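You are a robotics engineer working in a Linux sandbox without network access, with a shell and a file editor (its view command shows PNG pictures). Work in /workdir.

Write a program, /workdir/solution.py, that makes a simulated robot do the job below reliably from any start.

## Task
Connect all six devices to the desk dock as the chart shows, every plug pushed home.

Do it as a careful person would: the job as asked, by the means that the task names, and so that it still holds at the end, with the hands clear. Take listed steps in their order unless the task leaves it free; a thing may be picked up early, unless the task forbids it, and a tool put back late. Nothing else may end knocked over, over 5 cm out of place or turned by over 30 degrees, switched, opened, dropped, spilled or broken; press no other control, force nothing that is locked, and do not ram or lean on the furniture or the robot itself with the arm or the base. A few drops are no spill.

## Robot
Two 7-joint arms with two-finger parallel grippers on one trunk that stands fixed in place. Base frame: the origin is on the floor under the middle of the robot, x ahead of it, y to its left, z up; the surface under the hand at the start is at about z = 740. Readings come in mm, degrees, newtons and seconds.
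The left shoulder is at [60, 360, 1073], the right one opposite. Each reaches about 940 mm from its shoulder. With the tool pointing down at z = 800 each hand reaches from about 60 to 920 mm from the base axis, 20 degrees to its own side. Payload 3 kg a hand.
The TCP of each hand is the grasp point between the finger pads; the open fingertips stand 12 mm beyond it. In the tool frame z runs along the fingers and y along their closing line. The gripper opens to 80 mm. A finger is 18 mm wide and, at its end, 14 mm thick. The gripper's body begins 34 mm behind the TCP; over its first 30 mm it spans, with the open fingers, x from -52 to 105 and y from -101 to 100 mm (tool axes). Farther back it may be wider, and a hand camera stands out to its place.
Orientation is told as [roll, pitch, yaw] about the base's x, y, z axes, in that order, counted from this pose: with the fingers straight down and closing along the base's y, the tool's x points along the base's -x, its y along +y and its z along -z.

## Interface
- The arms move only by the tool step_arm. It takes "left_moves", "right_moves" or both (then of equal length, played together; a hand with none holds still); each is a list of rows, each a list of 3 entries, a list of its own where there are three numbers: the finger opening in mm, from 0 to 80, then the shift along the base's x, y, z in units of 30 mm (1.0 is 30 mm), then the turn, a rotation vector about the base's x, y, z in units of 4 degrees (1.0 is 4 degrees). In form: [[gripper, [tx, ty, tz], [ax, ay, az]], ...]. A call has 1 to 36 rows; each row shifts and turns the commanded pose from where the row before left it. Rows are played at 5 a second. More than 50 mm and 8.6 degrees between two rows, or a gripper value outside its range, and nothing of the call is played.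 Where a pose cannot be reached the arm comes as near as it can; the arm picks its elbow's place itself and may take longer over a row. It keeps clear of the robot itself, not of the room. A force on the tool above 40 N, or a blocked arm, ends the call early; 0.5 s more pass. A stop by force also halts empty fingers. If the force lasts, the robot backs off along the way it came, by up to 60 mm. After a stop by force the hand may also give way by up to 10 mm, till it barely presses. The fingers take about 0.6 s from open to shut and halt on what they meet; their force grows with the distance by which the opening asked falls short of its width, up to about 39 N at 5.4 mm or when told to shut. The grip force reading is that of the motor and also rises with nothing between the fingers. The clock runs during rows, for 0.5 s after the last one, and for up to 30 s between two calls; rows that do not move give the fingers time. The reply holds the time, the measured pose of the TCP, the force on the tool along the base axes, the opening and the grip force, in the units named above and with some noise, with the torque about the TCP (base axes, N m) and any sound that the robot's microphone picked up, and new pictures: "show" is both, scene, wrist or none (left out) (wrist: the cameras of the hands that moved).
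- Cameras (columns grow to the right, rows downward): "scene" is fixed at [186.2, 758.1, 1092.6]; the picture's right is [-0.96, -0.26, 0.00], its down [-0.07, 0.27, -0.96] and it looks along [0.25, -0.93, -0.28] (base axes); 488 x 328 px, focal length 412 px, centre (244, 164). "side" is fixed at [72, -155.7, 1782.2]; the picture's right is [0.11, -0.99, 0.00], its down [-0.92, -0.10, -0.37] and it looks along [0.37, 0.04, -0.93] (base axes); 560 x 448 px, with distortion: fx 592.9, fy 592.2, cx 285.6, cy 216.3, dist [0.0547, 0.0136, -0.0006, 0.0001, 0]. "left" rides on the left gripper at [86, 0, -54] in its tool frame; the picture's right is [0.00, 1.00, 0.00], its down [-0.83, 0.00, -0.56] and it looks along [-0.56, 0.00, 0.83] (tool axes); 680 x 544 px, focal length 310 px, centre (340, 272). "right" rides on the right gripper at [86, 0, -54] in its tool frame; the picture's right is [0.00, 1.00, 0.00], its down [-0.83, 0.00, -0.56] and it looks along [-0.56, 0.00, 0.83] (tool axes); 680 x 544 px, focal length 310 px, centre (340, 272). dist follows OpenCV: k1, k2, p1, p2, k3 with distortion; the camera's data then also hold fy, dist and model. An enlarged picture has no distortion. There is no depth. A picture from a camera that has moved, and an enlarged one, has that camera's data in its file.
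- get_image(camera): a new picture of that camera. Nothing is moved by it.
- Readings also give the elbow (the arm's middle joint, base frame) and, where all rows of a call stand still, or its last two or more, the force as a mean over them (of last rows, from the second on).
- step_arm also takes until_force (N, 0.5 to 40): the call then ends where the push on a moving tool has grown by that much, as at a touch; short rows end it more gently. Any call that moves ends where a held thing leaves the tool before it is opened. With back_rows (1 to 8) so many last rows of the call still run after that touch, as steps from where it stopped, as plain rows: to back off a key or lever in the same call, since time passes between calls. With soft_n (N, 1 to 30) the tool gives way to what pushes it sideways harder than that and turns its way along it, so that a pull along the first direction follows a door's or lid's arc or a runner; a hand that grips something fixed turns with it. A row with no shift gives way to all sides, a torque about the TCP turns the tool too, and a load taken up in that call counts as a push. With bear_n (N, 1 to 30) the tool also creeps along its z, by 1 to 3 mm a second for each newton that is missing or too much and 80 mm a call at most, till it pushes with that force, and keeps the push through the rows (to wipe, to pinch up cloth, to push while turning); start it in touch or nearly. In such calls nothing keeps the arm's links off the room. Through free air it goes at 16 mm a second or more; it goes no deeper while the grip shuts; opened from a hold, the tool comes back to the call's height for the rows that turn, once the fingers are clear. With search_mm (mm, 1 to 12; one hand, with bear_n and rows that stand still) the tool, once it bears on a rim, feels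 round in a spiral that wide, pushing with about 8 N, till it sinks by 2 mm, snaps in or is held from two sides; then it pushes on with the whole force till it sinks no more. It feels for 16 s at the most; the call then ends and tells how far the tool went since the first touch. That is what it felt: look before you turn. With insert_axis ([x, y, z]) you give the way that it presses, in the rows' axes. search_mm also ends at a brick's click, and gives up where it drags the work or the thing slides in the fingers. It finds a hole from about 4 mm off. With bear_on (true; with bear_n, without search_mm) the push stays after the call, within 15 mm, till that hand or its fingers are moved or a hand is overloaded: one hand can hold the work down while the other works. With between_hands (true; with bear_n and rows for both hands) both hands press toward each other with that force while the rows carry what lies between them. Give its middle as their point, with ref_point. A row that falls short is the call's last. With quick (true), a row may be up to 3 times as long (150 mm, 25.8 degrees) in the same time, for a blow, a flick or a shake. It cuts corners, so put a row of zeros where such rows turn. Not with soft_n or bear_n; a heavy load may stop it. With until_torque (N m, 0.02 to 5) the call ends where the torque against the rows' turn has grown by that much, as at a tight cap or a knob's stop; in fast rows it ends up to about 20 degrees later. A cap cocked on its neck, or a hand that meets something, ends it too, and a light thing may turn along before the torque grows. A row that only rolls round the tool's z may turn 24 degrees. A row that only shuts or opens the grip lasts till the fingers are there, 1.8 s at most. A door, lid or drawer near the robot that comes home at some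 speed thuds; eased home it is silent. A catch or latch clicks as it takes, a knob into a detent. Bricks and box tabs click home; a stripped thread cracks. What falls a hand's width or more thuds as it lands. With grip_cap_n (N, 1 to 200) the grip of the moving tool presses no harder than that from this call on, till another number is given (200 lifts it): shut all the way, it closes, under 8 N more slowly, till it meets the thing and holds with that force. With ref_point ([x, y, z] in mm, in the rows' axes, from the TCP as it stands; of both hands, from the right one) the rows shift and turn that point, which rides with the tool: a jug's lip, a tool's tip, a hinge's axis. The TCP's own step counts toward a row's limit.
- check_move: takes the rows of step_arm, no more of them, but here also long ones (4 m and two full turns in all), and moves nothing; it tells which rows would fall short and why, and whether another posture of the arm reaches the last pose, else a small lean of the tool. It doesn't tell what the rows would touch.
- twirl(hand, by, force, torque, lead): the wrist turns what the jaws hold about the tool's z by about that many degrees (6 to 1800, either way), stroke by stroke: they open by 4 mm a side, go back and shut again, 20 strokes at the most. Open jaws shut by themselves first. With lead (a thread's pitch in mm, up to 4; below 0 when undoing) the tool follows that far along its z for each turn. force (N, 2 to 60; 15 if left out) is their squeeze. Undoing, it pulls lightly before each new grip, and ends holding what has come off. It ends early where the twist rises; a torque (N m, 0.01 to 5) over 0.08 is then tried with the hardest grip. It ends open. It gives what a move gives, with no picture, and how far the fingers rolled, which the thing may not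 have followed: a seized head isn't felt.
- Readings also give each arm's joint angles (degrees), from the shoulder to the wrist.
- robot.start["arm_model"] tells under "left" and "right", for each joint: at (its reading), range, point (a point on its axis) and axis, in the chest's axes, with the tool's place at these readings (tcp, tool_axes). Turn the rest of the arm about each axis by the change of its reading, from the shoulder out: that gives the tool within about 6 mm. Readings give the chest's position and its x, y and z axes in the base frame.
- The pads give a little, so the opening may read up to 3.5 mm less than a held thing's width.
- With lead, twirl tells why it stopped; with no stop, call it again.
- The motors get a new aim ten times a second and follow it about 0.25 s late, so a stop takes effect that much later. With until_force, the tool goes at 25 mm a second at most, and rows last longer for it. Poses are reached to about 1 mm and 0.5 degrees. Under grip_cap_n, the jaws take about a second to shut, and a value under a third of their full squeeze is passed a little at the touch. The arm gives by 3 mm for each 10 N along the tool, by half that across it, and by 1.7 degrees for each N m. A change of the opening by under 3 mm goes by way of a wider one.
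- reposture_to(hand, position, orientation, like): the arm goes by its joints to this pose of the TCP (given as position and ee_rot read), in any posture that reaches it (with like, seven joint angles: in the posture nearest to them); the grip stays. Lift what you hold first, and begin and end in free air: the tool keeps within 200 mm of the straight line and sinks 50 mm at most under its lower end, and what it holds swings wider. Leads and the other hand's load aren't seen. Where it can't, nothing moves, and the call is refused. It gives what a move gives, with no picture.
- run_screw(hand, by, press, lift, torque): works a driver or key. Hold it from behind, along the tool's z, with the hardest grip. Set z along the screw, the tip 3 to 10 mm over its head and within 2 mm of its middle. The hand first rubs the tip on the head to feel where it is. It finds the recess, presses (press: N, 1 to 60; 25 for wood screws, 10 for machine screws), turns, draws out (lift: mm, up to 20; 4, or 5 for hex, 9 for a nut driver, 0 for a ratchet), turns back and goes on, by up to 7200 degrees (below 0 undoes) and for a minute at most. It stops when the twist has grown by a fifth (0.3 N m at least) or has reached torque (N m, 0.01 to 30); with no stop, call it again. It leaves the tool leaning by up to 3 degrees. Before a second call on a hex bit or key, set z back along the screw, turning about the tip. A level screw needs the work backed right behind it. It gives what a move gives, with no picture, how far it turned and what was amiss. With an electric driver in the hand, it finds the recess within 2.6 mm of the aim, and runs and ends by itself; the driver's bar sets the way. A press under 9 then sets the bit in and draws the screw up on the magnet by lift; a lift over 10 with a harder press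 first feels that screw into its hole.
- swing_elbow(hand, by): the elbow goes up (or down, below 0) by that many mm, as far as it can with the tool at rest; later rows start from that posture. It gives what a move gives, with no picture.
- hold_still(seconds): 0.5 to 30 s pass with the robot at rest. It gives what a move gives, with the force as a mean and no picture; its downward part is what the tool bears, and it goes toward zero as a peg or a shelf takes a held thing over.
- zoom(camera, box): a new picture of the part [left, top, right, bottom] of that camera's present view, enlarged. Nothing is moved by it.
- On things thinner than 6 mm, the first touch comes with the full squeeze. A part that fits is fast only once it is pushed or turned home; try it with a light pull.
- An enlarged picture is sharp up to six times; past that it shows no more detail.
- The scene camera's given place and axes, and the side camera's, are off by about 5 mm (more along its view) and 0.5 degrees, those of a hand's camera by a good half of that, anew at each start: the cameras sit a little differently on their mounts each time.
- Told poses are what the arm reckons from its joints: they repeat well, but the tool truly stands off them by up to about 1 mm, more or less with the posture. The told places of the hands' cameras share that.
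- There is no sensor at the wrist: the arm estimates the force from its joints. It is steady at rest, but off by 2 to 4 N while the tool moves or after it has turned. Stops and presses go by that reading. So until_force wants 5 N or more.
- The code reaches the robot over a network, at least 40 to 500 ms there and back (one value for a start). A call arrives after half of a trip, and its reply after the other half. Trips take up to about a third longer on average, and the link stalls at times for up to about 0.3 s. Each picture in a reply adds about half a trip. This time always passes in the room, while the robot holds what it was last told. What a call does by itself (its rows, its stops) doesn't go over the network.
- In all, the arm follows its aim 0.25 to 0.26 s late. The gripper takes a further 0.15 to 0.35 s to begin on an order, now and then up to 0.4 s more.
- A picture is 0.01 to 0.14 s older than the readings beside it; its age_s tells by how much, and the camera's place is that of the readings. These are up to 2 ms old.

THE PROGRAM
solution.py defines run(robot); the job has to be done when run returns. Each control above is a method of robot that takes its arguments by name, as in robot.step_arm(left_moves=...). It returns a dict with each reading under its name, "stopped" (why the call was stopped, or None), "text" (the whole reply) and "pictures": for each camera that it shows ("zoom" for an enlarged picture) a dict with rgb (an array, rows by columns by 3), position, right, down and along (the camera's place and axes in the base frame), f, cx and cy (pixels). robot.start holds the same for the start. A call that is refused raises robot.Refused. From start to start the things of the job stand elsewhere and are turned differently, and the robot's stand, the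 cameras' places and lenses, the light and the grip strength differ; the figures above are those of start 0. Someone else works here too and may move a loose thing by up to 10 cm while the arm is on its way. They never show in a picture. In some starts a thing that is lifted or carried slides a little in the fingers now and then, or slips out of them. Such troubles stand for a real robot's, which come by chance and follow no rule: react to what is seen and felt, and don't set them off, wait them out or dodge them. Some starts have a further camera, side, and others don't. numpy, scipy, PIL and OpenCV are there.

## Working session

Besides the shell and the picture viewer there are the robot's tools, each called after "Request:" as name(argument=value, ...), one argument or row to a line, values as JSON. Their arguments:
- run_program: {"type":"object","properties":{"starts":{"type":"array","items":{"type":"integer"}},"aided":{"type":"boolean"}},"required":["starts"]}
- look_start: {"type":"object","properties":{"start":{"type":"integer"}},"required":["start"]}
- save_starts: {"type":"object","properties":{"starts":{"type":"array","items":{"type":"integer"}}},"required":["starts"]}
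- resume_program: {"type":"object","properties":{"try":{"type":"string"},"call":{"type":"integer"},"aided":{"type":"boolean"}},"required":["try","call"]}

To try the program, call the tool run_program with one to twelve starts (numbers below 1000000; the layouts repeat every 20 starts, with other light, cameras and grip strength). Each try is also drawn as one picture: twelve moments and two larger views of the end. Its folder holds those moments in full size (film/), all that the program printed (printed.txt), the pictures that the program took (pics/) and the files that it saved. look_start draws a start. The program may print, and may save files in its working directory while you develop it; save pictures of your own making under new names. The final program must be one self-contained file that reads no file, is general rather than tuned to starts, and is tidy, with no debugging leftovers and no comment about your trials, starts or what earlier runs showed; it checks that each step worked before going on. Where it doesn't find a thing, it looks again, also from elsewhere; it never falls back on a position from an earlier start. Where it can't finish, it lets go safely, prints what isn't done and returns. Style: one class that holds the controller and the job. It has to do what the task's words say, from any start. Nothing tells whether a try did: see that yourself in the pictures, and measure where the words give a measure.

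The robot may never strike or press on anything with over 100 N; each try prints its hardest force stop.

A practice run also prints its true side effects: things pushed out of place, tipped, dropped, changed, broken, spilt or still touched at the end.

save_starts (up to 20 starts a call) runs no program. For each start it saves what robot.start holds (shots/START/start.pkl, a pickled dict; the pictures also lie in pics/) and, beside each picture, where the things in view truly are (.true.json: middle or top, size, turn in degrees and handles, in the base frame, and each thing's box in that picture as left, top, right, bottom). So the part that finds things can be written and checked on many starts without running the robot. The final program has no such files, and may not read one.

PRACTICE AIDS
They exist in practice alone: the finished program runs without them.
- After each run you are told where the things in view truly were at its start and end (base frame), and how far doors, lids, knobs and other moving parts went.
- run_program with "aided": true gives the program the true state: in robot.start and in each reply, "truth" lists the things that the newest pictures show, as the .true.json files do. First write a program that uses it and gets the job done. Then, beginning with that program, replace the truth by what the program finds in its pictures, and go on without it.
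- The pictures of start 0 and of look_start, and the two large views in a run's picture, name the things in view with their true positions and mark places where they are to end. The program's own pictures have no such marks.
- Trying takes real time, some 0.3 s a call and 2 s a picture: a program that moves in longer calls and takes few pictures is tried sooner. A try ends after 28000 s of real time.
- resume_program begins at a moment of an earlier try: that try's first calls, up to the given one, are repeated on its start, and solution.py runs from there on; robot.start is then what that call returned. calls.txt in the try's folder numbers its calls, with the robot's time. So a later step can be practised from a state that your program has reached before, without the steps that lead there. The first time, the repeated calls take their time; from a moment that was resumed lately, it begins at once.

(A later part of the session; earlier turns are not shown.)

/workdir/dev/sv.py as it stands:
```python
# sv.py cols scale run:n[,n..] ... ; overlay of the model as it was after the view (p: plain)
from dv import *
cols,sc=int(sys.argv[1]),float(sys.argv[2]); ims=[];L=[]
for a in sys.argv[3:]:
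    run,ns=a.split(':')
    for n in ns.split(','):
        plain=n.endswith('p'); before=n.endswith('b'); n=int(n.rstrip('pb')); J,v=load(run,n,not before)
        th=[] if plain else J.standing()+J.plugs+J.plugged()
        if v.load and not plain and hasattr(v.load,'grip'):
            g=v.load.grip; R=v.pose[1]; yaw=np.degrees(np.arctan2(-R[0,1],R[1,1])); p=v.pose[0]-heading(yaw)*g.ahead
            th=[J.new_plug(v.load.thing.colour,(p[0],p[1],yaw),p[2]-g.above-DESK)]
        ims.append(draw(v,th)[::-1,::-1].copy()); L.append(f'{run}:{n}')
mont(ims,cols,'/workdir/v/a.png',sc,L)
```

View /workdir/runs/032_start176/film.png

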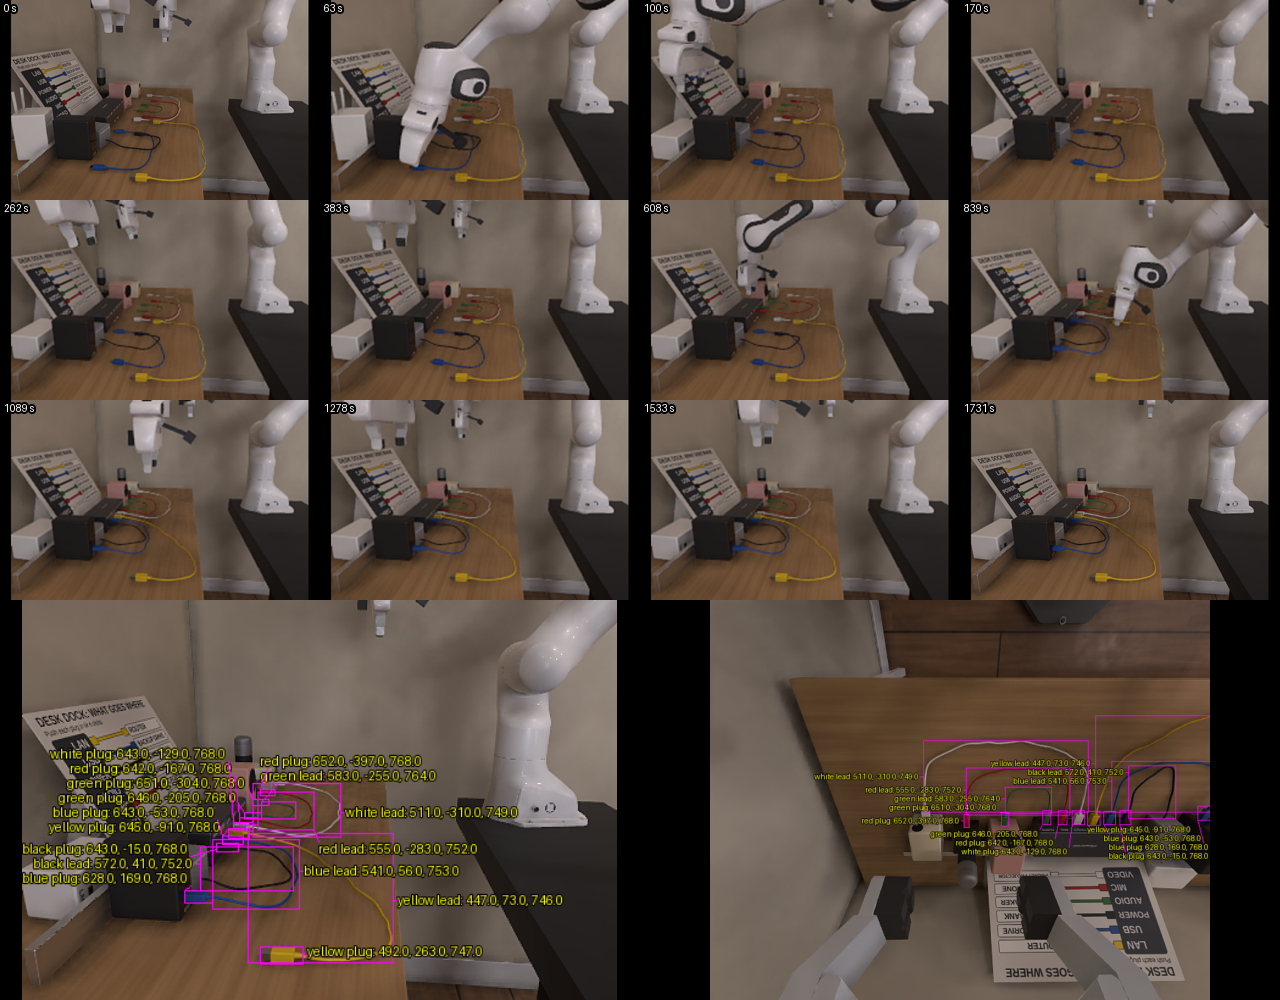

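```bash
cd /workdir; cat dev/sh.sh; bash dev/sh.sh 032_176 1 52 230
```

```text
#!/bin/bash
awk -v a=$2 -v b=$3 '{ if (match($0,/#[0-9]+ t/)) n=substr($0,RSTART+1,RLENGTH-3)+0; if (n>=a && n<=b) print }' /workdir/runs/${1/_/_start}/log.txt | sed -E 's/stopped in row ([0-9]+) \(\w+ hand\): the force on the tool/STOP\1/; s/ el\[[^]]*\]//; s/ q\[[^]]*\]//; s/changed by as much as was aske.*//; s/^ +//' | cut -c1-${4:-170}
#1 t1.9 l n6 p[440.0, 229.7, 989.7] r[0.0, 20.1, -0.1] F[0.3, -0.2, -0.2] w80.0  
#1 t1.9 r n6 p[440.1, -300.2, 990.3] r[-0.2, 19.9, -0.1] F[1.1, -0.7, 0.7] w80.0  
VIEW 0 #2 cpu 1
VIEW 1 #3 cpu 1
#4 t4.9 l n6 p[620.4, 230.3, 1060.4] r[0.1, 15.0, 0.3] F[-1.0, -0.4, -0.6] w80.0  
#4 t4.9 r n6 p[619.9, -300.5, 1059.3] r[0.3, 15.1, 0.1] F[-2.3, -1.0, 0.9] w80.0  
VIEW 2 #5 cpu 1
VIEW 3 #6 cpu 1
found dock [ 657.  -108.6    0.1] 0.59 0.44
#7 t8.4 l n5 p[739.8, 211.6, 1059.9] r[-0.2, 9.8, -0.2] F[-0.2, 0.1, -0.1] w80.0  
#7 t8.4 r n5 p[739.8, -428.9, 1060.2] r[0.0, 10.2, -0.1] F[0.6, -0.1, 0.7] w80.0  
VIEW 4 #8 cpu 2
VIEW 5 #9 cpu 2
found speaker [ 650.5 -289.1  -14.1] 0.72 0.65
found projector [ 638.2 -494.4    2.2] 0.72 0.57
found drive [640.5 168.2   1.9] 0.53 0.61
found power bank [631.7  94.5 -10.3] 0.67 0.63
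found router [764.7 161.7  14. ] 0.66 0.57
found microphone [ 771.  -375.7  -20.2] 0.61 0.42
devices dock[ 657.  -108.6    0.1] speaker[ 650.5 -289.1  -14.1] projector[ 638.2 -494.4    2.2] drive[640.5 168.2   1.9] power bank[631.7  94.5 -10.3] router[764.7 161.7  14. ] microphone[ 771.  -375.7  -20.2] missing []
cand black [560.   8. -14.]0.64 [560.   8. -14.]0.62 [ 604. -506.  -44.]0.14 [634.  -6. -40.]0.28 [ 598. -126.   15.]0.11
cand blue [628.  -1.   2.]0.84 [620. 230.   1.]0.84 [620.  -4. -15.]0.33 [628.  -1.   2.]0.85 [543.  -6. -30.]0.20
cand yellow [ 510. -108.    1.]0.66 [503. 262.  -2.]0.67 [500. 262.  -1.]0.56 [ 506. -110.   -6.]0.45 [444. 257.  -1.]0.29
cand white [ 596. -501.    1.]0.74 [ 589. -126.    1.]0.52 [ 587. -120.   22.]0.37 [ 589. -502.   12.]0.26 [ 597. -128.   -5.]0.31
cand red [ 562. -162.   -4.]0.65 [ 561. -391.    0.]0.67 [ 554. -163.   -2.]0.42 [ 556. -390.    4.]0.46 [ 561. -163.   -5.]0.65
cand green [ 600. -233.   -4.]0.77 [ 596. -324.    1.]0.76 [ 594. -324.    0.]0.70 [ 594. -233.   -2.]0.55 [ 600. -233.   -4.]0.77
plugs black[560.   8. -14.]0.64 blue[628.  -1.   2.]0.85 blue[620. 230.   1.]0.84 yellow[503. 262.  -2.]0.67 yellow[ 510. -108.    1.]0.66 white[ 596. -501.    1.]0.74 white[ 589. -126.    1.]0.52 red[ 561. -391.    0.]0.67 red[ 5
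#10 t35.6 r n0 p[379.9, -410.4, 1150.3] r[0.0, 0.0, 0.1] F[-0.2, -2.8, 2.0] w80.0  
#11 t38.9 l n0 p[430.2, 260.3, 1020.3] r[-0.2, 0.0, -0.1] F[-1.7, -1.0, -0.1] w80.0  
travel left [[578.0, -109.0, 877.0]] lean 6 lack -18.0 ends [30. 30.]
#12 t42.1 l n11 p[577.7, -109.1, 876.6] r[0.4, -6.0, 0.3] F[-2.7, -0.9, 0.1] w80.0  
VIEW 6 #13 cpu 25
confirm dock [ 657.  -108.6    0.1] -> [ 657.2 -107.6    0. ] 0.7
bars -1 -3 0.76
push plans dock 665.0 [[0.0, 0.0], [665.0, 14.0], [665.0, 32.0], [665.0, 43.0]]
travel left [[632.0, -109.0, 793.0]] lean 14 lack -1.5 ends [30.  12.2]
#14 t44.5 l n4 p[632.1, -107.8, 793.2] r[-0.3, -13.9, 0.0] F[-1.3, -2.6, -0.1] w62.1  
#15 t47.1 l n30 p[645.4, -109.5, 793.9] r[-0.3, -13.9, 0.0] F[-3.5, 2.8, -0.8] w62.1 STOP10 
#16 t48.8 l n25 p[645.5, -109.9, 794.3] r[-0.3, -13.7, 0.1] F[-0.6, -0.8, -0.1] w62.1 STOP5 
pushed dock short 7.9 [-0.6, -0.8, -0.1] True
#17 t50.1 l n3 p[621.2, -108.2, 794.2] r[-0.2, -14.0, -0.2] F[0.4, -0.8, 1.1] w62.1  
travel left [[578.0, -109.0, 877.0]] lean 6 lack -8.5 ends [20.5 30. ]
#18 t51.8 l n4 p[578.0, -109.0, 876.9] r[0.1, -6.2, -0.2] F[1.5, -2.0, 0.5] w80.0  
VIEW 7 #19 cpu 26
confirm dock [ 657.1 -108.6    0. ] -> [ 658.7 -107.4    0.1] 0.67
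bars -2 0 0.82
travel left [[746.0, 162.0, 947.0]] lean 6 lack -18.0 ends [30. 30.]
#20 t55.2 l n9 p[746.2, 161.8, 948.1] r[0.0, -5.8, 0.2] F[0.9, -1.7, 1.0] w80.0  
VIEW 8 #21 cpu 26
confirm router [764.7 161.7  14. ] -> [762.7 161.9  13. ] 0.68
carry namespace(lean=12, ahead=np.float64(37.5), above=np.float64(111.0)) [648.1 280.6   0. ]
travel left [[602.0, 230.0, 900.0], [602.0, 230.0, 812.0]] lean 14 lack -7.1 ends [30.  19.1]
#22 t59.6 l n8 p[602.1, 230.1, 812.1] r[0.1, -13.8, 0.7] F[0.6, -1.0, 1.3] w44.0  
VIEW 9 #23 cpu 28
cand blue [620. 230.   2.]0.88 [619. 231.   2.]0.86 [623. 230.   2.]0.84
cand yellow [655. 308. -36.]0.00 [683. 378.  12.]0.00 [712. 328. -46.]0.01 [676. 296. -30.]0.00 [ 642.  316. -102.]0.00
sighted blue [619.7 229.9   1. ] -> [620.3 230.4   1.5] 0.88
pick blue namespace(lean=14, ahead=-16, above=np.float64(9.920845775708967), width=16, opening=30)
travel left [[604.0, 230.0, 777.0]] lean 14 lack -5.6 ends [19.4 17.6]
#24 t62.8 l n2 p[603.8, 229.2, 777.8] r[-0.3, -14.2, 1.8] F[1.4, -1.2, 0.9] w30.1  
#25 t63.9 l n2 p[604.8, 229.6, 769.6] r[0.2, -14.1, 1.7] F[2.3, -2.1, 1.6] w30.1  
#26 t65.9 l n6 p[604.4, 230.1, 754.9] r[0.2, -14.1, 1.2] F[-1.2, 1.5, -0.1] w30.1  
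#27 t68.1 l n2 p[604.4, 230.1, 755.0] r[-0.2, -13.7, 1.3] F[-1.8, 0.8, -1.4] w15.7  
light -0.3 9.6
#28 t69.7 l n2 p[604.4, 230.1, 755.0] r[-0.2, -13.7, 1.3] F[-1.9, 1.0, -1.4] w15.2  
gripped -0.8 ahead -15.9 high -0.5 [-1.9, 1.0, -1.4]
draped 0
#29 t71.5 l n5 p[603.8, 230.0, 795.5] r[-0.1, -13.7, 1.3] F[-0.3, 1.3, -2.1] w15.2  
VIEW 10 #30 cpu 29
lay down blue (np.float64(52.53561171398776), array([578.1, 198. ,   0. ]))
travel left [[562.0, 198.0, 790.0]] lean 14 lack -0.9 ends [17.8 30. ]
#31 t73.6 l n4 p[562.4, 198.3, 789.9] r[0.0, -14.3, 0.0] F[-1.4, 1.5, -1.5] w15.2  
#32 t74.8 l n2 p[562.5, 198.3, 769.2] r[-0.1, -13.8, 0.0] F[-1.5, 1.3, -0.8] w15.2  
#33 t76.9 l n7 p[561.4, 197.8, 755.2] r[-0.1, -13.8, 0.0] F[-0.4, 0.2, 0.6] w15.2  
#34 t78.5 l n2 p[561.4, 197.5, 754.2] r[0.0, -14.2, 0.0] F[-0.6, 0.2, 0.3] w26.2  
#35 t80.5 l n6 p[552.7, 197.2, 788.1] r[0.0, -14.2, 0.0] F[0.3, -0.5, -0.4] w26.2  
travel left [[553.0, 197.0, 900.0], [799.0, 170.0, 916.0]] lean 12 lack -5.4 ends [30.  17.4]
#36 t83.8 l n11 p[799.5, 170.8, 916.1] r[0.2, -11.7, 12.8] F[-0.2, -0.3, -0.2] w79.8  
VIEW 11 #37 cpu 29
confirm router [762.7 161.9  13. ] -> [763.1 161.9  12.3] 0.71
#38 t85.6 l n2 p[799.3, 169.4, 893.6] r[0.0, -12.3, 12.3] F[0.7, -0.7, 0.4] w79.8  
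#39 t88.4 l n10 p[801.0, 169.5, 851.3] r[0.1, -11.8, 12.3] F[-0.5, 1.2, -0.3] w79.8  
#40 t90.3 l n2 p[800.9, 170.0, 851.4] r[-0.1, -11.8, 12.4] F[-0.8, 0.9, -0.2] w72.0  
route [[800.0, 170.0, 919.0], [800.0, 281.0, 919.0], [686.0, 281.0, 919.0]] 72.0
#41 t94.1 l n25 p[781.5, 279.7, 918.4] r[-0.2, -12.0, 0.1] F[-1.3, -0.7, 0.3] w0.0 stopped in row 16 (left hand): the held thing left the tool; the commanded pose is now the measured one ['stopped in row 16 (left hand): the held t
#42 t96.1 l n2 p[782.4, 280.4, 918.2] r[-0.2, -12.1, 0.0] F[-0.9, -0.5, -0.4] w80.0  
#43 t98.2 l n7 p[771.3, 280.5, 966.7] r[-0.2, -12.1, 0.0] F[-1.7, 0.2, 0.4] w80.0  
travel left [[744.0, 162.0, 947.0]] lean 6 lack -18.0 ends [30. 30.]
#44 t99.8 l n4 p[744.7, 161.8, 947.3] r[0.1, -6.2, 0.3] F[-0.6, 0.4, -0.1] w80.0  
VIEW 12 #45 cpu 30
confirm router [763.1 161.9  12.3] -> [748.1 160.3  -3.9] 0.28
found router [706.4 163.2  -4.3] 0.55 0.33
travel left [[628.0, 163.0, 947.0]] lean 6 lack -4.0 ends [16. 30.]
#46 t102.2 l n4 p[627.5, 163.4, 947.9] r[-0.4, -5.9, -0.1] F[-0.4, 1.1, -0.8] w80.0  
VIEW 13 #47 cpu 30
confirm router [706.4 163.2  -4.3] -> [692.2 163.8  -5.7] 0.34
travel left [[480.0, 163.0, 1000.0]] lean 0 lack -18.0 ends [30. 30.]
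#48 t104.5 l n5 p[479.8, 163.1, 999.8] r[0.0, 0.0, -0.1] F[-1.2, 0.8, -1.7] w80.0  
#49 t107.8 l n0 p[380.0, 409.9, 1149.8] r[0.1, -0.2, 0.0] F[0.7, 0.6, 0.9] w80.0  
#50 t109.9 l n7 p[440.2, 229.3, 990.3] r[-0.2, 20.3, -0.3] F[0.6, 3.0, -1.6] w80.0  
#50 t109.9 r n7 p[439.7, -300.3, 989.5] r[-0.1, 19.8, -0.2] F[0.0, 0.6, 1.6] w80.0  
VIEW 14 #51 cpu 30
VIEW 15 #52 cpu 30
```

```bash
cd /workdir; grep -n "#41 t" runs/032_start176/log.txt | cut -c1-900; ls runs/032_start176/film; grep -h -A1 "^route" runs/0[2-3]*/log.txt | grep -v "^--" | cut -c1-200 | head -150
```

```text
85:    #41 t94.1 l n25 p[781.5, 279.7, 918.4] r[-0.2, -12.0, 0.1] F[-1.3, -0.7, 0.3] w0.0 el[290, 177, 1215] q[-127, -56, 119, 91, 58, 55, -23] stopped in row 16 (left hand): the held thing left the tool; the commanded pose is now the measured one ['stopped in row 16 (left hand): the held thing left the tool; the commanded pose is now the measured one']
00_0s.png
01_63s.png
02_100s.png
03_170s.png
04_262s.png
05_383s.png
06_608s.png
07_839s.png
08_1089s.png
09_1278s.png
10_1533s.png
11_1731s.png
route [[733.0, 344.0, 919.0], [578.0, 376.0, 919.0]] 72.2
    #39 t93.0 l n19 p[577.7, 376.0, 872.4] r[0.0, -11.9, -0.1] F[-3.0, 0.3, -2.6] w72.2 el[200, 190, 1314] q[-109, -35, 112, 136, 65, 33, -47]  
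route [[699.0, 210.0, 919.0], [699.0, 324.0, 919.0], [585.0, 324.0, 919.0]] 72.1
    #29 t70.4 l n25 p[585.4, 323.9, 873.2] r[-0.1, -12.0, -0.1] F[-0.5, 1.6, -3.3] w72.1 el[182, 151, 1293] q[-101, -41, 110, 134, 69, 37, -42]  
route [[800.0, 170.0, 919.0], [800.0, 274.0, 919.0], [686.0, 274.0, 919.0]] 71.8
    #39 t86.4 l n24 p[685.6, 274.1, 872.9] r[0.1, -11.9, -0.1] F[1.4, 0.0, -5.6] w71.8 el[234, 146, 1248] q[-114, -50, 118, 114, 64, 44, -30]  
route [[805.0, -388.0, 963.0], [695.0, -398.0, 963.0]] 42.1
    #74 t149.4 r n17 p[695.0, -397.4, 916.5] r[-0.3, -12.1, 0.3] F[-1.1, -0.3, -3.8] w42.1 el[259, -225, 1294] q[-129, -38, 122, 114, 51, 41, -36]  
route [[696.0, 188.0, 919.0], [696.0, 287.0, 919.0], [569.0, 287.0, 919.0]] 72.0
    #27 t64.6 l n25 p[569.6, 287.2, 872.9] r[-0.2, -12.1, 0.2] F[-0.3, -1.7, -2.3] w72.0 el[157, 140, 1294] q[-95, -41, 108, 136, 70, 37, -38]  
route [[712.0, 266.0, 919.0], [712.0, 338.0, 919.0], [586.0, 338.0, 919.0]] 72.2
    #28 t56.0 l n23 p[585.8, 336.9, 872.5] r[-0.3, -12.1, 0.0] F[1.0, 1.0, -4.0] w71.8 el[188, 160, 1298] q[-104, -40, 110, 134, 69, 36, -44]  
route [[764.0, -428.0, 927.0], [559.0, -444.0, 927.0]] 73.9
    #63 t139.3 r n30 p[559.0, -443.6, 818.7] r[0.2, -11.7, 0.1] F[-0.7, 0.3, -5.0] w73.9 el[250, -225, 1302] q[-128, -36, 126, 136, 74, 28, -63]  
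route [[733.0, 346.0, 919.0], [586.0, 376.0, 919.0]] 71.8
    #29 t57.8 l n19 p[723.4, 347.2, 919.9] r[-0.1, -12.2, 18.7] F[-0.9, 0.7, -1.8] w0.0 el[262, 162, 1237] q[-120, -54, 112, 106, 60, 51, -14] stopped in row 7 (left hand): the held thing left the too
route [[732.0, 342.0, 919.0], [586.0, 376.0, 919.0]] 71.8
    #39 t75.5 l n19 p[586.9, 375.3, 873.1] r[0.2, -12.0, -0.1] F[-1.5, -0.4, -4.8] w71.8 el[204, 176, 1301] q[-109, -39, 111, 134, 68, 36, -47]  
route [[699.0, 210.0, 919.0], [699.0, 325.0, 919.0], [585.0, 325.0, 919.0]] 72.2
    #27 t60.9 l n25 p[585.5, 323.8, 872.5] r[-0.1, -11.8, 0.5] F[-1.3, -0.1, -3.9] w72.2 el[182, 150, 1291] q[-102, -42, 110, 134, 69, 38, -41]  
route [[800.0, 169.0, 919.0], [800.0, 277.0, 919.0], [686.0, 277.0, 919.0]] 71.8
    #41 t82.8 l n24 p[685.8, 277.1, 873.0] r[0.1, -12.1, 0.3] F[0.6, 0.5, -3.7] w71.8 el[234, 146, 1248] q[-114, -50, 118, 114, 64, 43, -30]  
route [[804.0, -388.0, 963.0], [695.0, -395.0, 963.0]] 42.2
    #76 t145.2 r n17 p[695.6, -394.8, 917.0] r[-0.3, -12.1, 0.0] F[-0.4, 0.8, -4.4] w42.2 el[259, -223, 1293] q[-129, -39, 122, 114, 51, 42, -36]  
route [[711.0, 265.0, 919.0], [711.0, 339.0, 919.0], [586.0, 339.0, 919.0]] 72.2
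    #28 t53.8 l n23 p[585.5, 339.2, 873.3] r[0.2, -12.0, 0.0] F[-0.2, 0.4, -4.3] w72.2 el[187, 156, 1294] q[-103, -41, 110, 134, 69, 37, -44]  
route [[767.0, 328.0, 919.0], [767.0, 395.0, 919.0], [635.0, 395.0, 919.0]] 72.0
    #28 t57.1 l n23 p[634.6, 394.8, 873.1] r[-0.3, -11.8, 0.3] F[0.2, 0.6, -5.6] w72.0 el[241, 183, 1280] q[-118, -43, 115, 125, 67, 40, -47]  
route [[747.0, 259.0, 919.0], [747.0, 336.0, 919.0], [636.0, 336.0, 919.0]] 71.9
    #40 t77.5 l n23 p[634.4, 336.8, 872.3] r[-0.2, -12.3, 0.3] F[-1.8, -2.3, -5.0] w71.9 el[222, 172, 1286] q[-114, -41, 117, 126, 64, 37, -40]  
route [[695.0, 188.0, 919.0], [695.0, 287.0, 919.0], [569.0, 287.0, 919.0]] 72.0
    #27 t53.8 l n24 p[569.2, 286.2, 872.8] r[0.3, -11.7, 0.0] F[-1.8, 3.7, -4.5] w72.0 el[155, 138, 1292] q[-94, -42, 108, 136, 69, 37, -37]  
route [[764.0, -427.0, 927.0], [559.0, -445.0, 927.0]] 74.1
    #61 t119.4 r n30 p[559.2, -445.4, 818.4] r[0.3, -11.9, 0.2] F[-0.8, -3.1, -4.4] w74.1 el[252, -260, 1317] q[-137, -30, 134, 136, 68, 22, -60]  
route [[700.0, 211.0, 919.0], [700.0, 319.0, 919.0], [586.0, 319.0, 919.0]] 72.0
    #28 t69.2 l n25 p[585.8, 318.7, 873.2] r[0.1, 0.1, -0.2] F[1.1, -1.3, -3.1] w72.0 el[197, 148, 1280] q[-105, -44, 109, 128, 57, 52, -33]  
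route [[711.0, 266.0, 919.0], [711.0, 339.0, 919.0], [586.0, 339.0, 919.0]] 72.0
    #35 t65.0 l n23 p[586.1, 339.4, 872.9] r[0.2, -12.0, -0.2] F[1.1, -0.8, -5.9] w72.0 el[188, 156, 1294] q[-103, -41, 110, 134, 69, 37, -44]  
route [[801.0, 170.0, 919.0], [801.0, 274.0, 919.0], [686.0, 274.0, 919.0]] 72.0
    #41 t95.7 l n24 p[685.9, 274.5, 872.9] r[-0.2, -11.6, 0.3] F[-0.5, -3.3, -4.4] w72.0 el[235, 146, 1248] q[-114, -50, 118, 113, 63, 44, -30]  
route [[803.0, -388.0, 963.0], [695.0, -398.0, 963.0]] 42.1
    #76 t168.9 r n16 p[695.0, -397.4, 917.3] r[-0.1, -11.9, -0.3] F[0.7, 1.3, -6.8] w42.1 el[259, -225, 1294] q[-129, -38, 122, 114, 51, 42, -36]  
route [[764.0, -427.0, 927.0], [559.0, -445.0, 927.0]] 74.1
    #62 t117.9 r n30 p[558.9, -444.0, 819.1] r[0.1, -11.8, -0.1] F[-0.9, -0.1, -3.3] w74.1 el[250, -225, 1302] q[-128, -36, 126, 136, 74, 28, -63]  
route [[732.0, 345.0, 919.0], [585.0, 380.0, 919.0]] 72.0
    #29 t54.6 l n19 p[586.4, 380.3, 872.2] r[-0.1, -12.3, -0.2] F[-0.1, -3.0, -3.6] w72.0 el[205, 176, 1300] q[-109, -39, 111, 134, 69, 36, -49]  
route [[700.0, 211.0, 919.0], [700.0, 325.0, 919.0], [586.0, 325.0, 919.0]] 72.0
    #27 t65.4 l n25 p[585.4, 324.4, 872.6] r[0.0, -12.1, 0.0] F[1.3, 1.0, -5.1] w72.0 el[181, 149, 1291] q[-101, -42, 110, 134, 70, 38, -42]  
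route [[711.0, 266.0, 919.0], [711.0, 338.0, 919.0], [586.0, 338.0, 919.0]] 72.0
    #29 t53.9 l n22 p[586.0, 339.3, 872.6] r[-0.1, -12.1, -0.2] F[-0.1, -1.7, -3.6] w72.0 el[188, 156, 1294] q[-103, -41, 110, 134, 70, 37, -44]  
route [[764.0, -427.0, 927.0], [559.0, -445.0, 927.0]] 74.1
    #60 t121.2 r n30 p[559.4, -445.6, 818.3] r[-0.1, -12.2, 0.0] F[-1.2, 2.0, -5.7] w74.1 el[252, -251, 1314] q[-134, -32, 132, 136, 70, 23, -61]  
route [[699.0, 210.0, 919.0], [699.0, 324.0, 919.0], [586.0, 324.0, 919.0]] 72.0
    #29 t73.2 l n25 p[584.9, 323.4, 872.7] r[0.5, -12.2, 0.2] F[1.4, -0.8, -4.5] w72.0 el[180, 148, 1290] q[-101, -42, 109, 134, 69, 37, -42]  
route [[767.0, 328.0, 919.0], [767.0, 394.0, 919.0], [636.0, 394.0, 919.0]] 72.0
    #28 t64.8 l n23 p[634.7, 393.8, 873.3] r[-0.1, -11.7, 0.2] F[1.2, -1.2, -5.2] w72.0 el[240, 181, 1278] q[-118, -44, 115, 125, 67, 41, -47]  
route [[748.0, 258.0, 919.0], [748.0, 337.0, 919.0], [635.0, 337.0, 919.0]] 72.0
    #40 t83.9 l n23 p[636.1, 337.2, 872.8] r[0.0, -11.9, 0.2] F[-0.8, 1.0, -5.2] w72.0 el[223, 174, 1286] q[-114, -41, 117, 125, 63, 37, -39]  
route [[694.0, 187.0, 919.0], [694.0, 285.0, 919.0], [570.0, 285.0, 919.0]] 72.2
    #27 t57.1 l n24 p[569.9, 285.2, 872.8] r[0.1, -12.1, 0.3] F[-1.2, 0.6, -5.8] w72.2 el[156, 140, 1294] q[-94, -41, 108, 136, 69, 36, -37]  
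route [[765.0, -429.0, 927.0], [559.0, -449.0, 927.0]] 73.9
    #64 t136.1 r n30 p[557.8, -449.2, 818.5] r[0.2, -11.8, 0.0] F[0.9, 0.2, -4.1] w73.9 el[252, -244, 1310] q[-132, -33, 130, 136, 71, 25, -62]  
route [[692.0, 211.0, 919.0], [692.0, 327.0, 919.0], [578.0, 327.0, 919.0]] 72.0
    #27 t60.5 l n25 p[578.4, 327.1, 873.0] r[0.0, -12.0, 0.0] F[0.6, 0.5, -4.8] w72.0 el[178, 152, 1295] q[-100, -41, 109, 136, 70, 37, -43]  
route [[711.0, 266.0, 919.0], [711.0, 336.0, 919.0], [586.0, 336.0, 919.0]] 72.1
    #31 t67.2 l n22 p[586.7, 335.3, 873.2] r[-0.4, -11.9, -0.1] F[-1.3, 0.3, -5.2] w72.1 el[187, 156, 1294] q[-103, -41, 110, 134, 69, 38, -44]  
route [[693.0, 187.0, 919.0], [693.0, 288.0, 919.0], [569.0, 288.0, 919.0]] 71.9
    #27 t66.0 l n24 p[570.4, 290.8, 883.7] r[1.0, -12.5, -0.2] F[0.1, 1.8, 1.3] w72.3 el[151, 140, 1297] q[-93, -41, 106, 137, 68, 37, -37] stopped in row 24 (left hand): the force on the tool passed 
route [[765.0, -428.0, 927.0], [559.0, -448.0, 927.0]] 74.0
    #63 t138.2 r n30 p[559.3, -446.7, 819.0] r[-0.3, -11.7, 0.1] F[-0.6, -2.6, -5.4] w74.0 el[251, -225, 1301] q[-128, -36, 126, 136, 74, 28, -62]  
route [[733.0, 346.0, 919.0], [584.0, 382.0, 919.0]] 72.0
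    #27 t58.1 l n19 p[582.9, 381.8, 872.8] r[-0.2, -12.0, 0.1] F[0.8, 0.5, -2.8] w72.0 el[204, 176, 1302] q[-109, -39, 110, 135, 69, 37, -49]  
route [[692.0, 210.0, 919.0], [692.0, 326.0, 919.0], [578.0, 326.0, 919.0]] 72.1
    #28 t60.7 l n25 p[578.3, 326.8, 873.5] r[0.1, -12.1, 0.1] F[-0.1, 0.2, -2.2] w72.1 el[177, 151, 1295] q[-100, -41, 109, 136, 70, 37, -42]  
route [[711.0, 266.0, 919.0], [711.0, 338.0, 919.0], [586.0, 338.0, 919.0]] 72.2
    #28 t60.1 l n23 p[585.6, 338.0, 872.9] r[0.1, -12.1, 0.1] F[0.2, -1.3, -5.0] w72.2 el[187, 156, 1294] q[-103, -41, 110, 134, 69, 37, -44]  
route [[800.0, 169.0, 919.0], [800.0, 275.0, 919.0], [685.0, 275.0, 919.0]] 71.8
    #41 t90.5 l n24 p[685.1, 274.7, 872.9] r[0.1, -11.8, 0.1] F[-0.6, -0.5, -4.0] w71.8 el[234, 147, 1249] q[-114, -50, 118, 114, 63, 43, -30]  
route [[805.0, -388.0, 963.0], [695.0, -397.0, 963.0]] 42.0
    #76 t155.3 r n17 p[695.3, -397.4, 917.2] r[-0.3, -12.1, -0.2] F[-1.1, 1.1, -5.8] w42.0 el[259, -225, 1294] q[-129, -38, 122, 114, 51, 41, -35]  
route [[747.0, 258.0, 919.0], [747.0, 336.0, 919.0], [636.0, 336.0, 919.0]] 72.0
    #42 t80.9 l n23 p[636.3, 335.3, 872.9] r[-0.1, -12.2, 0.2] F[1.0, -0.1, -3.8] w72.0 el[222, 171, 1285] q[-113, -42, 117, 125, 64, 38, -39]  
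route [[701.0, 189.0, 919.0], [701.0, 291.0, 919.0], [578.0, 291.0, 919.0]] 71.9
    #27 t63.2 l n24 p[577.3, 290.5, 872.8] r[0.0, -12.0, 0.4] F[1.6, -0.3, -3.3] w71.9 el[163, 140, 1291] q[-96, -42, 109, 135, 69, 37, -38]  
route [[764.0, -426.0, 927.0], [560.0, -446.0, 927.0]] 74.0
    #61 t132.8 r n30 p[560.1, -445.7, 818.7] r[0.0, -11.7, -0.1] F[1.8, -1.0, -6.3] w74.0 el[252, -234, 1305] q[-130, -34, 128, 136, 72, 26, -62]  
route [[732.0, 345.0, 919.0], [582.0, 378.0, 919.0]] 72.1
    #27 t61.5 l n19 p[581.9, 376.9, 873.4] r[0.0, -12.1, -0.3] F[-0.1, -0.9, -4.3] w72.1 el[201, 175, 1302] q[-108, -39, 110, 135, 69, 36, -49]  
route [[692.0, 210.0, 919.0], [692.0, 328.0, 919.0], [577.0, 328.0, 919.0]] 72.0
    #28 t64.4 l n25 p[577.3, 329.5, 873.7] r[-0.2, -11.9, 0.2] F[-1.4, -0.1, -6.3] w72.0 el[178, 153, 1296] q[-101, -40, 109, 136, 70, 37, -43]  
route [[711.0, 265.0, 919.0], [711.0, 336.0, 919.0], [585.0, 336.0, 919.0]] 72.0
    #29 t74.1 l n22 p[585.9, 336.5, 873.2] r[-0.2, -11.8, 0.1] F[2.9, -1.1, -2.4] w71.9 el[187, 155, 1293] q[-103, -41, 110, 134, 69, 38, -43]  
route [[800.0, 170.0, 919.0], [800.0, 281.0, 919.0], [686.0, 281.0, 919.0]] 72.0
    #41 t94.1 l n25 p[781.5, 279.7, 918.4] r[-0.2, -12.0, 0.1] F[-1.3, -0.7, 0.3] w0.0 el[290, 177, 1215] q[-127, -56, 119, 91, 58, 55, -23] stopped in row 16 (left hand): the held thing left the tool
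route [[804.0, -388.0, 963.0], [695.0, -397.0, 963.0]] 42.1
    #211 t463.4 r n17 p[695.7, -397.0, 916.7] r[-0.3, -12.2, 0.0] F[2.0, 2.1, -4.1] w42.1 el[260, -224, 1293] q[-129, -38, 122, 114, 51, 41, -36]  
route [[767.0, 328.0, 919.0], [767.0, 396.0, 919.0], [636.0, 396.0, 919.0]] 72.2
    #27 t66.0 l n23 p[635.8, 395.8, 872.8] r[-0.2, -11.8, -0.2] F[2.2, -2.8, -5.9] w72.0 el[242, 183, 1279] q[-119, -43, 115, 125, 67, 41, -47]  
route [[747.0, 258.0, 919.0], [747.0, 335.0, 919.0], [636.0, 335.0, 919.0]] 72.1
    #43 t87.7 l n23 p[636.1, 335.1, 872.8] r[0.1, -11.9, -0.3] F[0.1, -1.7, -5.3] w72.1 el[222, 172, 1285] q[-114, -41, 117, 125, 63, 37, -39]  
```

```bash
cd /workdir/dev; python sv.py 2 0.9 032_176:11,12,13,18 2>&1 | tail -3
```

```text
(no output)
```

View /workdir/v/a.png

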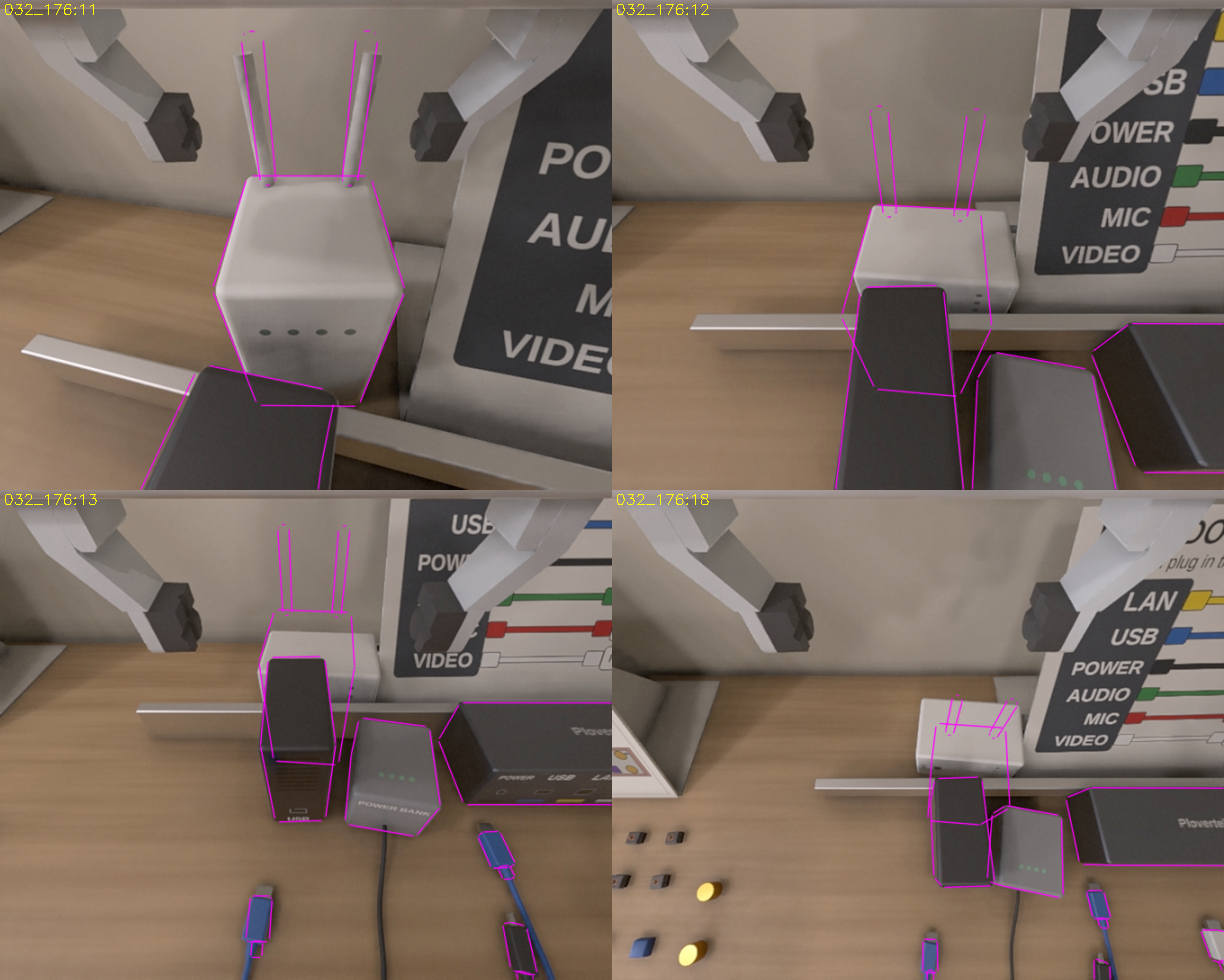

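```bash
cd /workdir; bash dev/sh.sh 032_176 174 226 200 | grep -v "^cand"
```

```text
#175 t393.1 l n5 p[538.6, 190.0, 1060.8] r[-0.2, -0.2, 0.1] F[2.7, 3.4, -1.7] w80.0  
#175 t393.1 r n5 p[538.7, -410.1, 1060.9] r[0.2, 0.3, 0.3] F[1.0, -0.6, 0.2] w80.0  
VIEW 80 #176 cpu 165
VIEW 81 #177 cpu 165
confirm router [706.4 163.2  -4.3] -> [714.2 158.  -21.9] 0.23
found router [732.8 153.5 -27.9] 0.28 0.4
devices dock[ 657.1 -109.4    0. ] speaker[ 650.5 -288.5  -14.3] projector[ 638.4 -493.8    2. ] drive[641.7 170.6   0. ] power bank[650.1  92.1  -5.5] router[706.4 163.2  -4.3] microphone[ 772.  -373
plugs black[557.   9. -10.]0.66 blue[628.  -1.   2.]0.86 blue[578. 196. -10.]0.85 yellow[503. 262.  -5.]0.72 yellow[ 510. -109.    0.]0.67 white[ 596. -501.    0.]0.77 white[ 589. -126.    1.]0.58 red
TROUBLE the router is not to be seen
#178 t416.6 l n0 p[380.0, 410.5, 1150.0] r[0.0, -0.2, 0.0] F[3.1, 2.8, -0.3] w80.0  
#179 t419.2 r n0 p[429.7, -260.5, 1020.1] r[0.0, -0.2, 0.0] F[-0.2, -1.9, -0.2] w80.0  
travel right [[732.0, -374.0, 899.0]] lean 6 lack -16.0 ends [30. 28.]
#180 t421.8 r n9 p[732.1, -374.1, 899.1] r[0.0, -5.5, 0.0] F[0.1, -0.3, -0.1] w80.0  
VIEW 82 #181 cpu 186
confirm microphone [ 772.  -373.9  -22.7] -> [ 773.6 -373.1  -25.8] 0.63
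carry namespace(lean=12, ahead=np.float64(36.0), above=np.float64(155.0)) [ 659.1 -397.4    0. ]
travel right [[806.0, -389.0, 960.0]] lean 12 lack -8.1 ends [28.1 23.9]
#182 t424.4 r n5 p[806.1, -388.4, 959.9] r[-0.2, -12.3, -25.6] F[1.9, -0.3, 0.8] w80.0  
VIEW 83 #183 cpu 186
confirm microphone [ 773.6 -373.1  -25.8] -> [ 774.2 -359.9  -47.4] 0.65
travel right [[734.0, -373.0, 899.0]] lean 6 lack -8.8 ends [23.7 28. ]
#184 t426.5 r n5 p[733.7, -373.1, 899.0] r[0.1, -6.0, 0.0] F[0.7, -0.9, 0.6] w80.0  
VIEW 84 #185 cpu 187
confirm microphone [ 773.6 -373.1  -25.8] -> [ 773.8 -372.7  -25.5] 0.65
carry namespace(lean=12, ahead=np.float64(36.0), above=np.float64(155.0)) [ 659.1 -397.4    0. ]
travel right [[806.0, -388.0, 960.0]] lean 12 lack -8.6 ends [27.8 24. ]
#186 t429.1 r n5 p[805.9, -388.7, 959.8] r[0.3, -12.1, -25.8] F[0.3, -0.8, -1.7] w80.0  
VIEW 85 #187 cpu 187
confirm microphone [ 773.8 -372.7  -25.5] -> [ 780.2 -357.3  -53.8] 0.62
travel right [[734.0, -373.0, 899.0]] lean 6 lack -8.5 ends [24.4 28. ]
#188 t431.4 r n5 p[734.6, -372.1, 899.4] r[-0.3, -6.0, 0.2] F[1.2, -2.7, 1.3] w80.0  
VIEW 86 #189 cpu 187
confirm microphone [ 773.8 -372.7  -25.5] -> [ 774.2 -373.1  -26.1] 0.66
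carry namespace(lean=12, ahead=np.float64(36.0), above=np.float64(155.0)) [ 659.1 -397.4    0. ]
travel right [[807.0, -389.0, 960.0]] lean 12 lack -8.3 ends [27.8 23.7]
#190 t433.8 r n5 p[806.5, -388.9, 960.1] r[0.3, -11.8, -26.1] F[0.9, -0.9, -1.4] w80.0  
VIEW 87 #191 cpu 188
confirm microphone [ 774.2 -373.1  -26.1] -> [ 776.8 -360.7  -46.1] 0.67
travel right [[734.0, -373.0, 899.0]] lean 6 lack -8.8 ends [24.2 28. ]
#192 t436.1 r n5 p[733.8, -373.3, 899.2] r[-0.3, -6.0, 0.0] F[0.5, -0.9, -0.3] w80.0  
VIEW 88 #193 cpu 188
confirm microphone [ 774.2 -373.1  -26.1] -> [ 773.6 -373.1  -25.5] 0.63
carry namespace(lean=12, ahead=np.float64(36.0), above=np.float64(155.0)) [ 659.1 -397.4    0. ]
travel right [[806.0, -389.0, 960.0]] lean 12 lack -8.6 ends [27.6 24. ]
#194 t438.6 r n5 p[806.5, -388.6, 960.0] r[0.3, -12.0, -25.7] F[1.8, -2.1, -0.8] w80.0  
VIEW 89 #195 cpu 188
confirm microphone [ 773.6 -373.1  -25.5] -> [ 778.2 -358.9  -50.5] 0.64
travel right [[734.0, -373.0, 899.0]] lean 6 lack -8.8 ends [24.5 28. ]
#196 t440.7 r n5 p[733.9, -372.4, 899.9] r[-0.3, -6.2, 0.2] F[0.9, -1.7, 0.0] w80.0  
VIEW 90 #197 cpu 188
confirm microphone [ 773.6 -373.1  -25.5] -> [ 773.4 -372.9  -25.8] 0.65
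carry namespace(lean=12, ahead=np.float64(36.0), above=np.float64(155.0)) [ 659.1 -397.4    0. ]
travel right [[806.0, -389.0, 960.0]] lean 12 lack -8.6 ends [28.1 23.9]
#198 t443.2 r n5 p[806.3, -388.9, 959.5] r[0.1, -11.8, -25.7] F[1.2, 1.3, -1.9] w80.0  
VIEW 91 #199 cpu 189
confirm microphone [ 773.4 -372.9  -25.8] -> [ 772.6 -363.3  -39.7] 0.66
travel right [[734.0, -373.0, 899.0]] lean 6 lack -8.7 ends [23.4 28. ]
#200 t445.5 r n5 p[733.5, -372.7, 899.6] r[-0.1, -6.2, -0.1] F[1.3, -1.3, 0.6] w80.0  
VIEW 92 #201 cpu 189
confirm microphone [ 773.4 -372.9  -25.8] -> [ 773.6 -372.9  -25.8] 0.65
carry namespace(lean=12, ahead=np.float64(36.0), above=np.float64(155.0)) [ 659.1 -397.4    0. ]
travel right [[806.0, -389.0, 960.0]] lean 12 lack -8.8 ends [28.1 23.9]
#202 t448.1 r n5 p[805.7, -388.7, 959.1] r[0.2, -11.7, -25.8] F[3.2, -1.4, -1.0] w80.0  
VIEW 93 #203 cpu 189
confirm microphone [ 773.6 -372.9  -25.8] -> [ 777.6 -361.3  -46.1] 0.64
travel right [[734.0, -373.0, 899.0]] lean 6 lack -8.7 ends [23.2 28. ]
#204 t450.4 r n5 p[733.0, -372.8, 899.7] r[-0.2, -6.2, 0.3] F[1.3, 0.1, -0.5] w80.0  
VIEW 94 #205 cpu 189
confirm microphone [ 773.6 -372.9  -25.8] -> [ 774.2 -375.7  -23. ] 0.66
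carry namespace(lean=12, ahead=np.float64(36.0), above=np.float64(155.0)) [ 659.1 -397.4    0. ]
travel right [[807.0, -390.0, 960.0]] lean 12 lack -8.7 ends [28.1 24.9]
#206 t452.9 r n5 p[808.1, -389.8, 959.7] r[0.1, -11.9, -23.4] F[0.7, -0.2, -2.1] w80.0  
VIEW 95 #207 cpu 190
confirm microphone [ 774.2 -375.7  -23. ] -> [ 770.4 -374.5  -21.9] 0.88
#208 t454.5 r n2 p[803.3, -388.1, 937.1] r[0.1, -12.0, -21.8] F[-0.5, -3.1, -1.4] w80.0  
#209 t457.2 r n10 p[804.6, -387.9, 895.1] r[0.1, -11.9, -21.8] F[1.3, 1.1, 1.0] w80.0  
#210 t459.2 r n2 p[804.5, -388.4, 895.2] r[0.1, -12.1, -21.8] F[0.2, 1.4, -1.1] w42.1  
route [[804.0, -388.0, 963.0], [695.0, -397.0, 963.0]] 42.1
#211 t463.4 r n17 p[695.7, -397.0, 916.7] r[-0.3, -12.2, 0.0] F[2.0, 2.1, -4.1] w42.1  
#212 t467.1 r n13 p[694.4, -396.9, 895.5] r[0.2, -12.0, -0.1] F[-2.1, -0.7, -1.9] w42.1 STOP13 
#213 t468.8 r n2 p[694.4, -396.9, 895.5] r[0.2, -12.0, -0.1] F[-2.2, -1.1, -0.2] w80.0  
#214 t470.9 r n7 p[682.5, -397.6, 943.9] r[0.2, -12.0, -0.1] F[0.0, -2.0, -1.3] w80.0  
TROUBLE the microphone does not come to stand against the rail
travel right [[560.0, -494.0, 893.0]] lean 6 lack -3.3 ends [24.7 30. ]
#215 t472.8 r n5 p[560.0, -493.0, 893.5] r[0.1, -6.2, 0.1] F[-0.8, 2.0, 0.0] w80.0  
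VIEW 96 #216 cpu 190
confirm projector [ 638.4 -493.8    2. ] -> [ 637.  -494.6    1.1] 0.79
push plans projector 647.1 [[0.0, 0.0], [647.0, 14.0], [647.0, 32.0], [647.0, 43.0]]
travel right [[611.0, -495.0, 783.0]] lean 14 lack -1.5 ends [30.  11.2]
#217 t475.1 r n4 p[610.6, -494.1, 782.5] r[0.0, -13.9, 0.0] F[-1.8, -0.5, -2.4] w31.7  
#218 t478.4 r n13 p[635.5, -496.0, 784.3] r[-0.1, -13.4, 0.0] F[-14.9, -0.3, 1.0] w31.7  
pushed projector short 0.0 [-14.9, -0.3, 1.0] False
#219 t479.8 r n3 p[615.9, -494.2, 785.0] r[0.0, -13.9, -0.1] F[-0.2, 1.7, 0.0] w31.7  
travel right [[568.0, -495.0, 893.0]] lean 6 lack -2.1 ends [14.1 30. ]
#220 t482.1 r n4 p[569.1, -493.9, 894.1] r[0.1, -6.2, 0.0] F[1.6, 0.3, 0.7] w79.8  
VIEW 97 #221 cpu 190
confirm projector [ 647.1 -494.6    0. ] -> [ 646.1 -493.    -0.4] 0.78
travel right [[572.0, -288.0, 931.0]] lean 6 lack -18.0 ends [30. 30.]
#222 t484.7 r n6 p[570.7, -289.0, 930.7] r[-0.4, -5.9, 0.1] F[0.2, 0.1, 0.4] w79.8  
VIEW 98 #223 cpu 190
confirm speaker [ 650.5 -288.5  -14.3] -> [ 650.5 -288.7  -14.8] 0.79
push plans speaker 661.1 [[0.0, 0.0], [661.0, 43.0]]
travel right [[613.0, -289.0, 783.0]] lean 43 lack -1.2 ends [30.  11.8]
#224 t488.2 r n7 p[613.0, -288.2, 783.1] r[0.3, -42.8, -0.1] F[0.6, 0.1, 1.4] w29.4  
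#225 t492.3 r n17 p[646.7, -292.2, 785.9] r[0.0, -42.6, -0.6] F[-12.4, -4.0, -0.2] w30.6  
pushed speaker short -0.2 [-12.4, -4.0, -0.2] False
#226 t493.7 r n3 p[626.4, -289.2, 786.4] r[0.3, -42.8, -0.1] F[0.3, 1.7, -2.7] w29.4  
travel right [[582.0, -289.0, 931.0]] lean 6 lack -1.5 ends [12.7 30. ]
```

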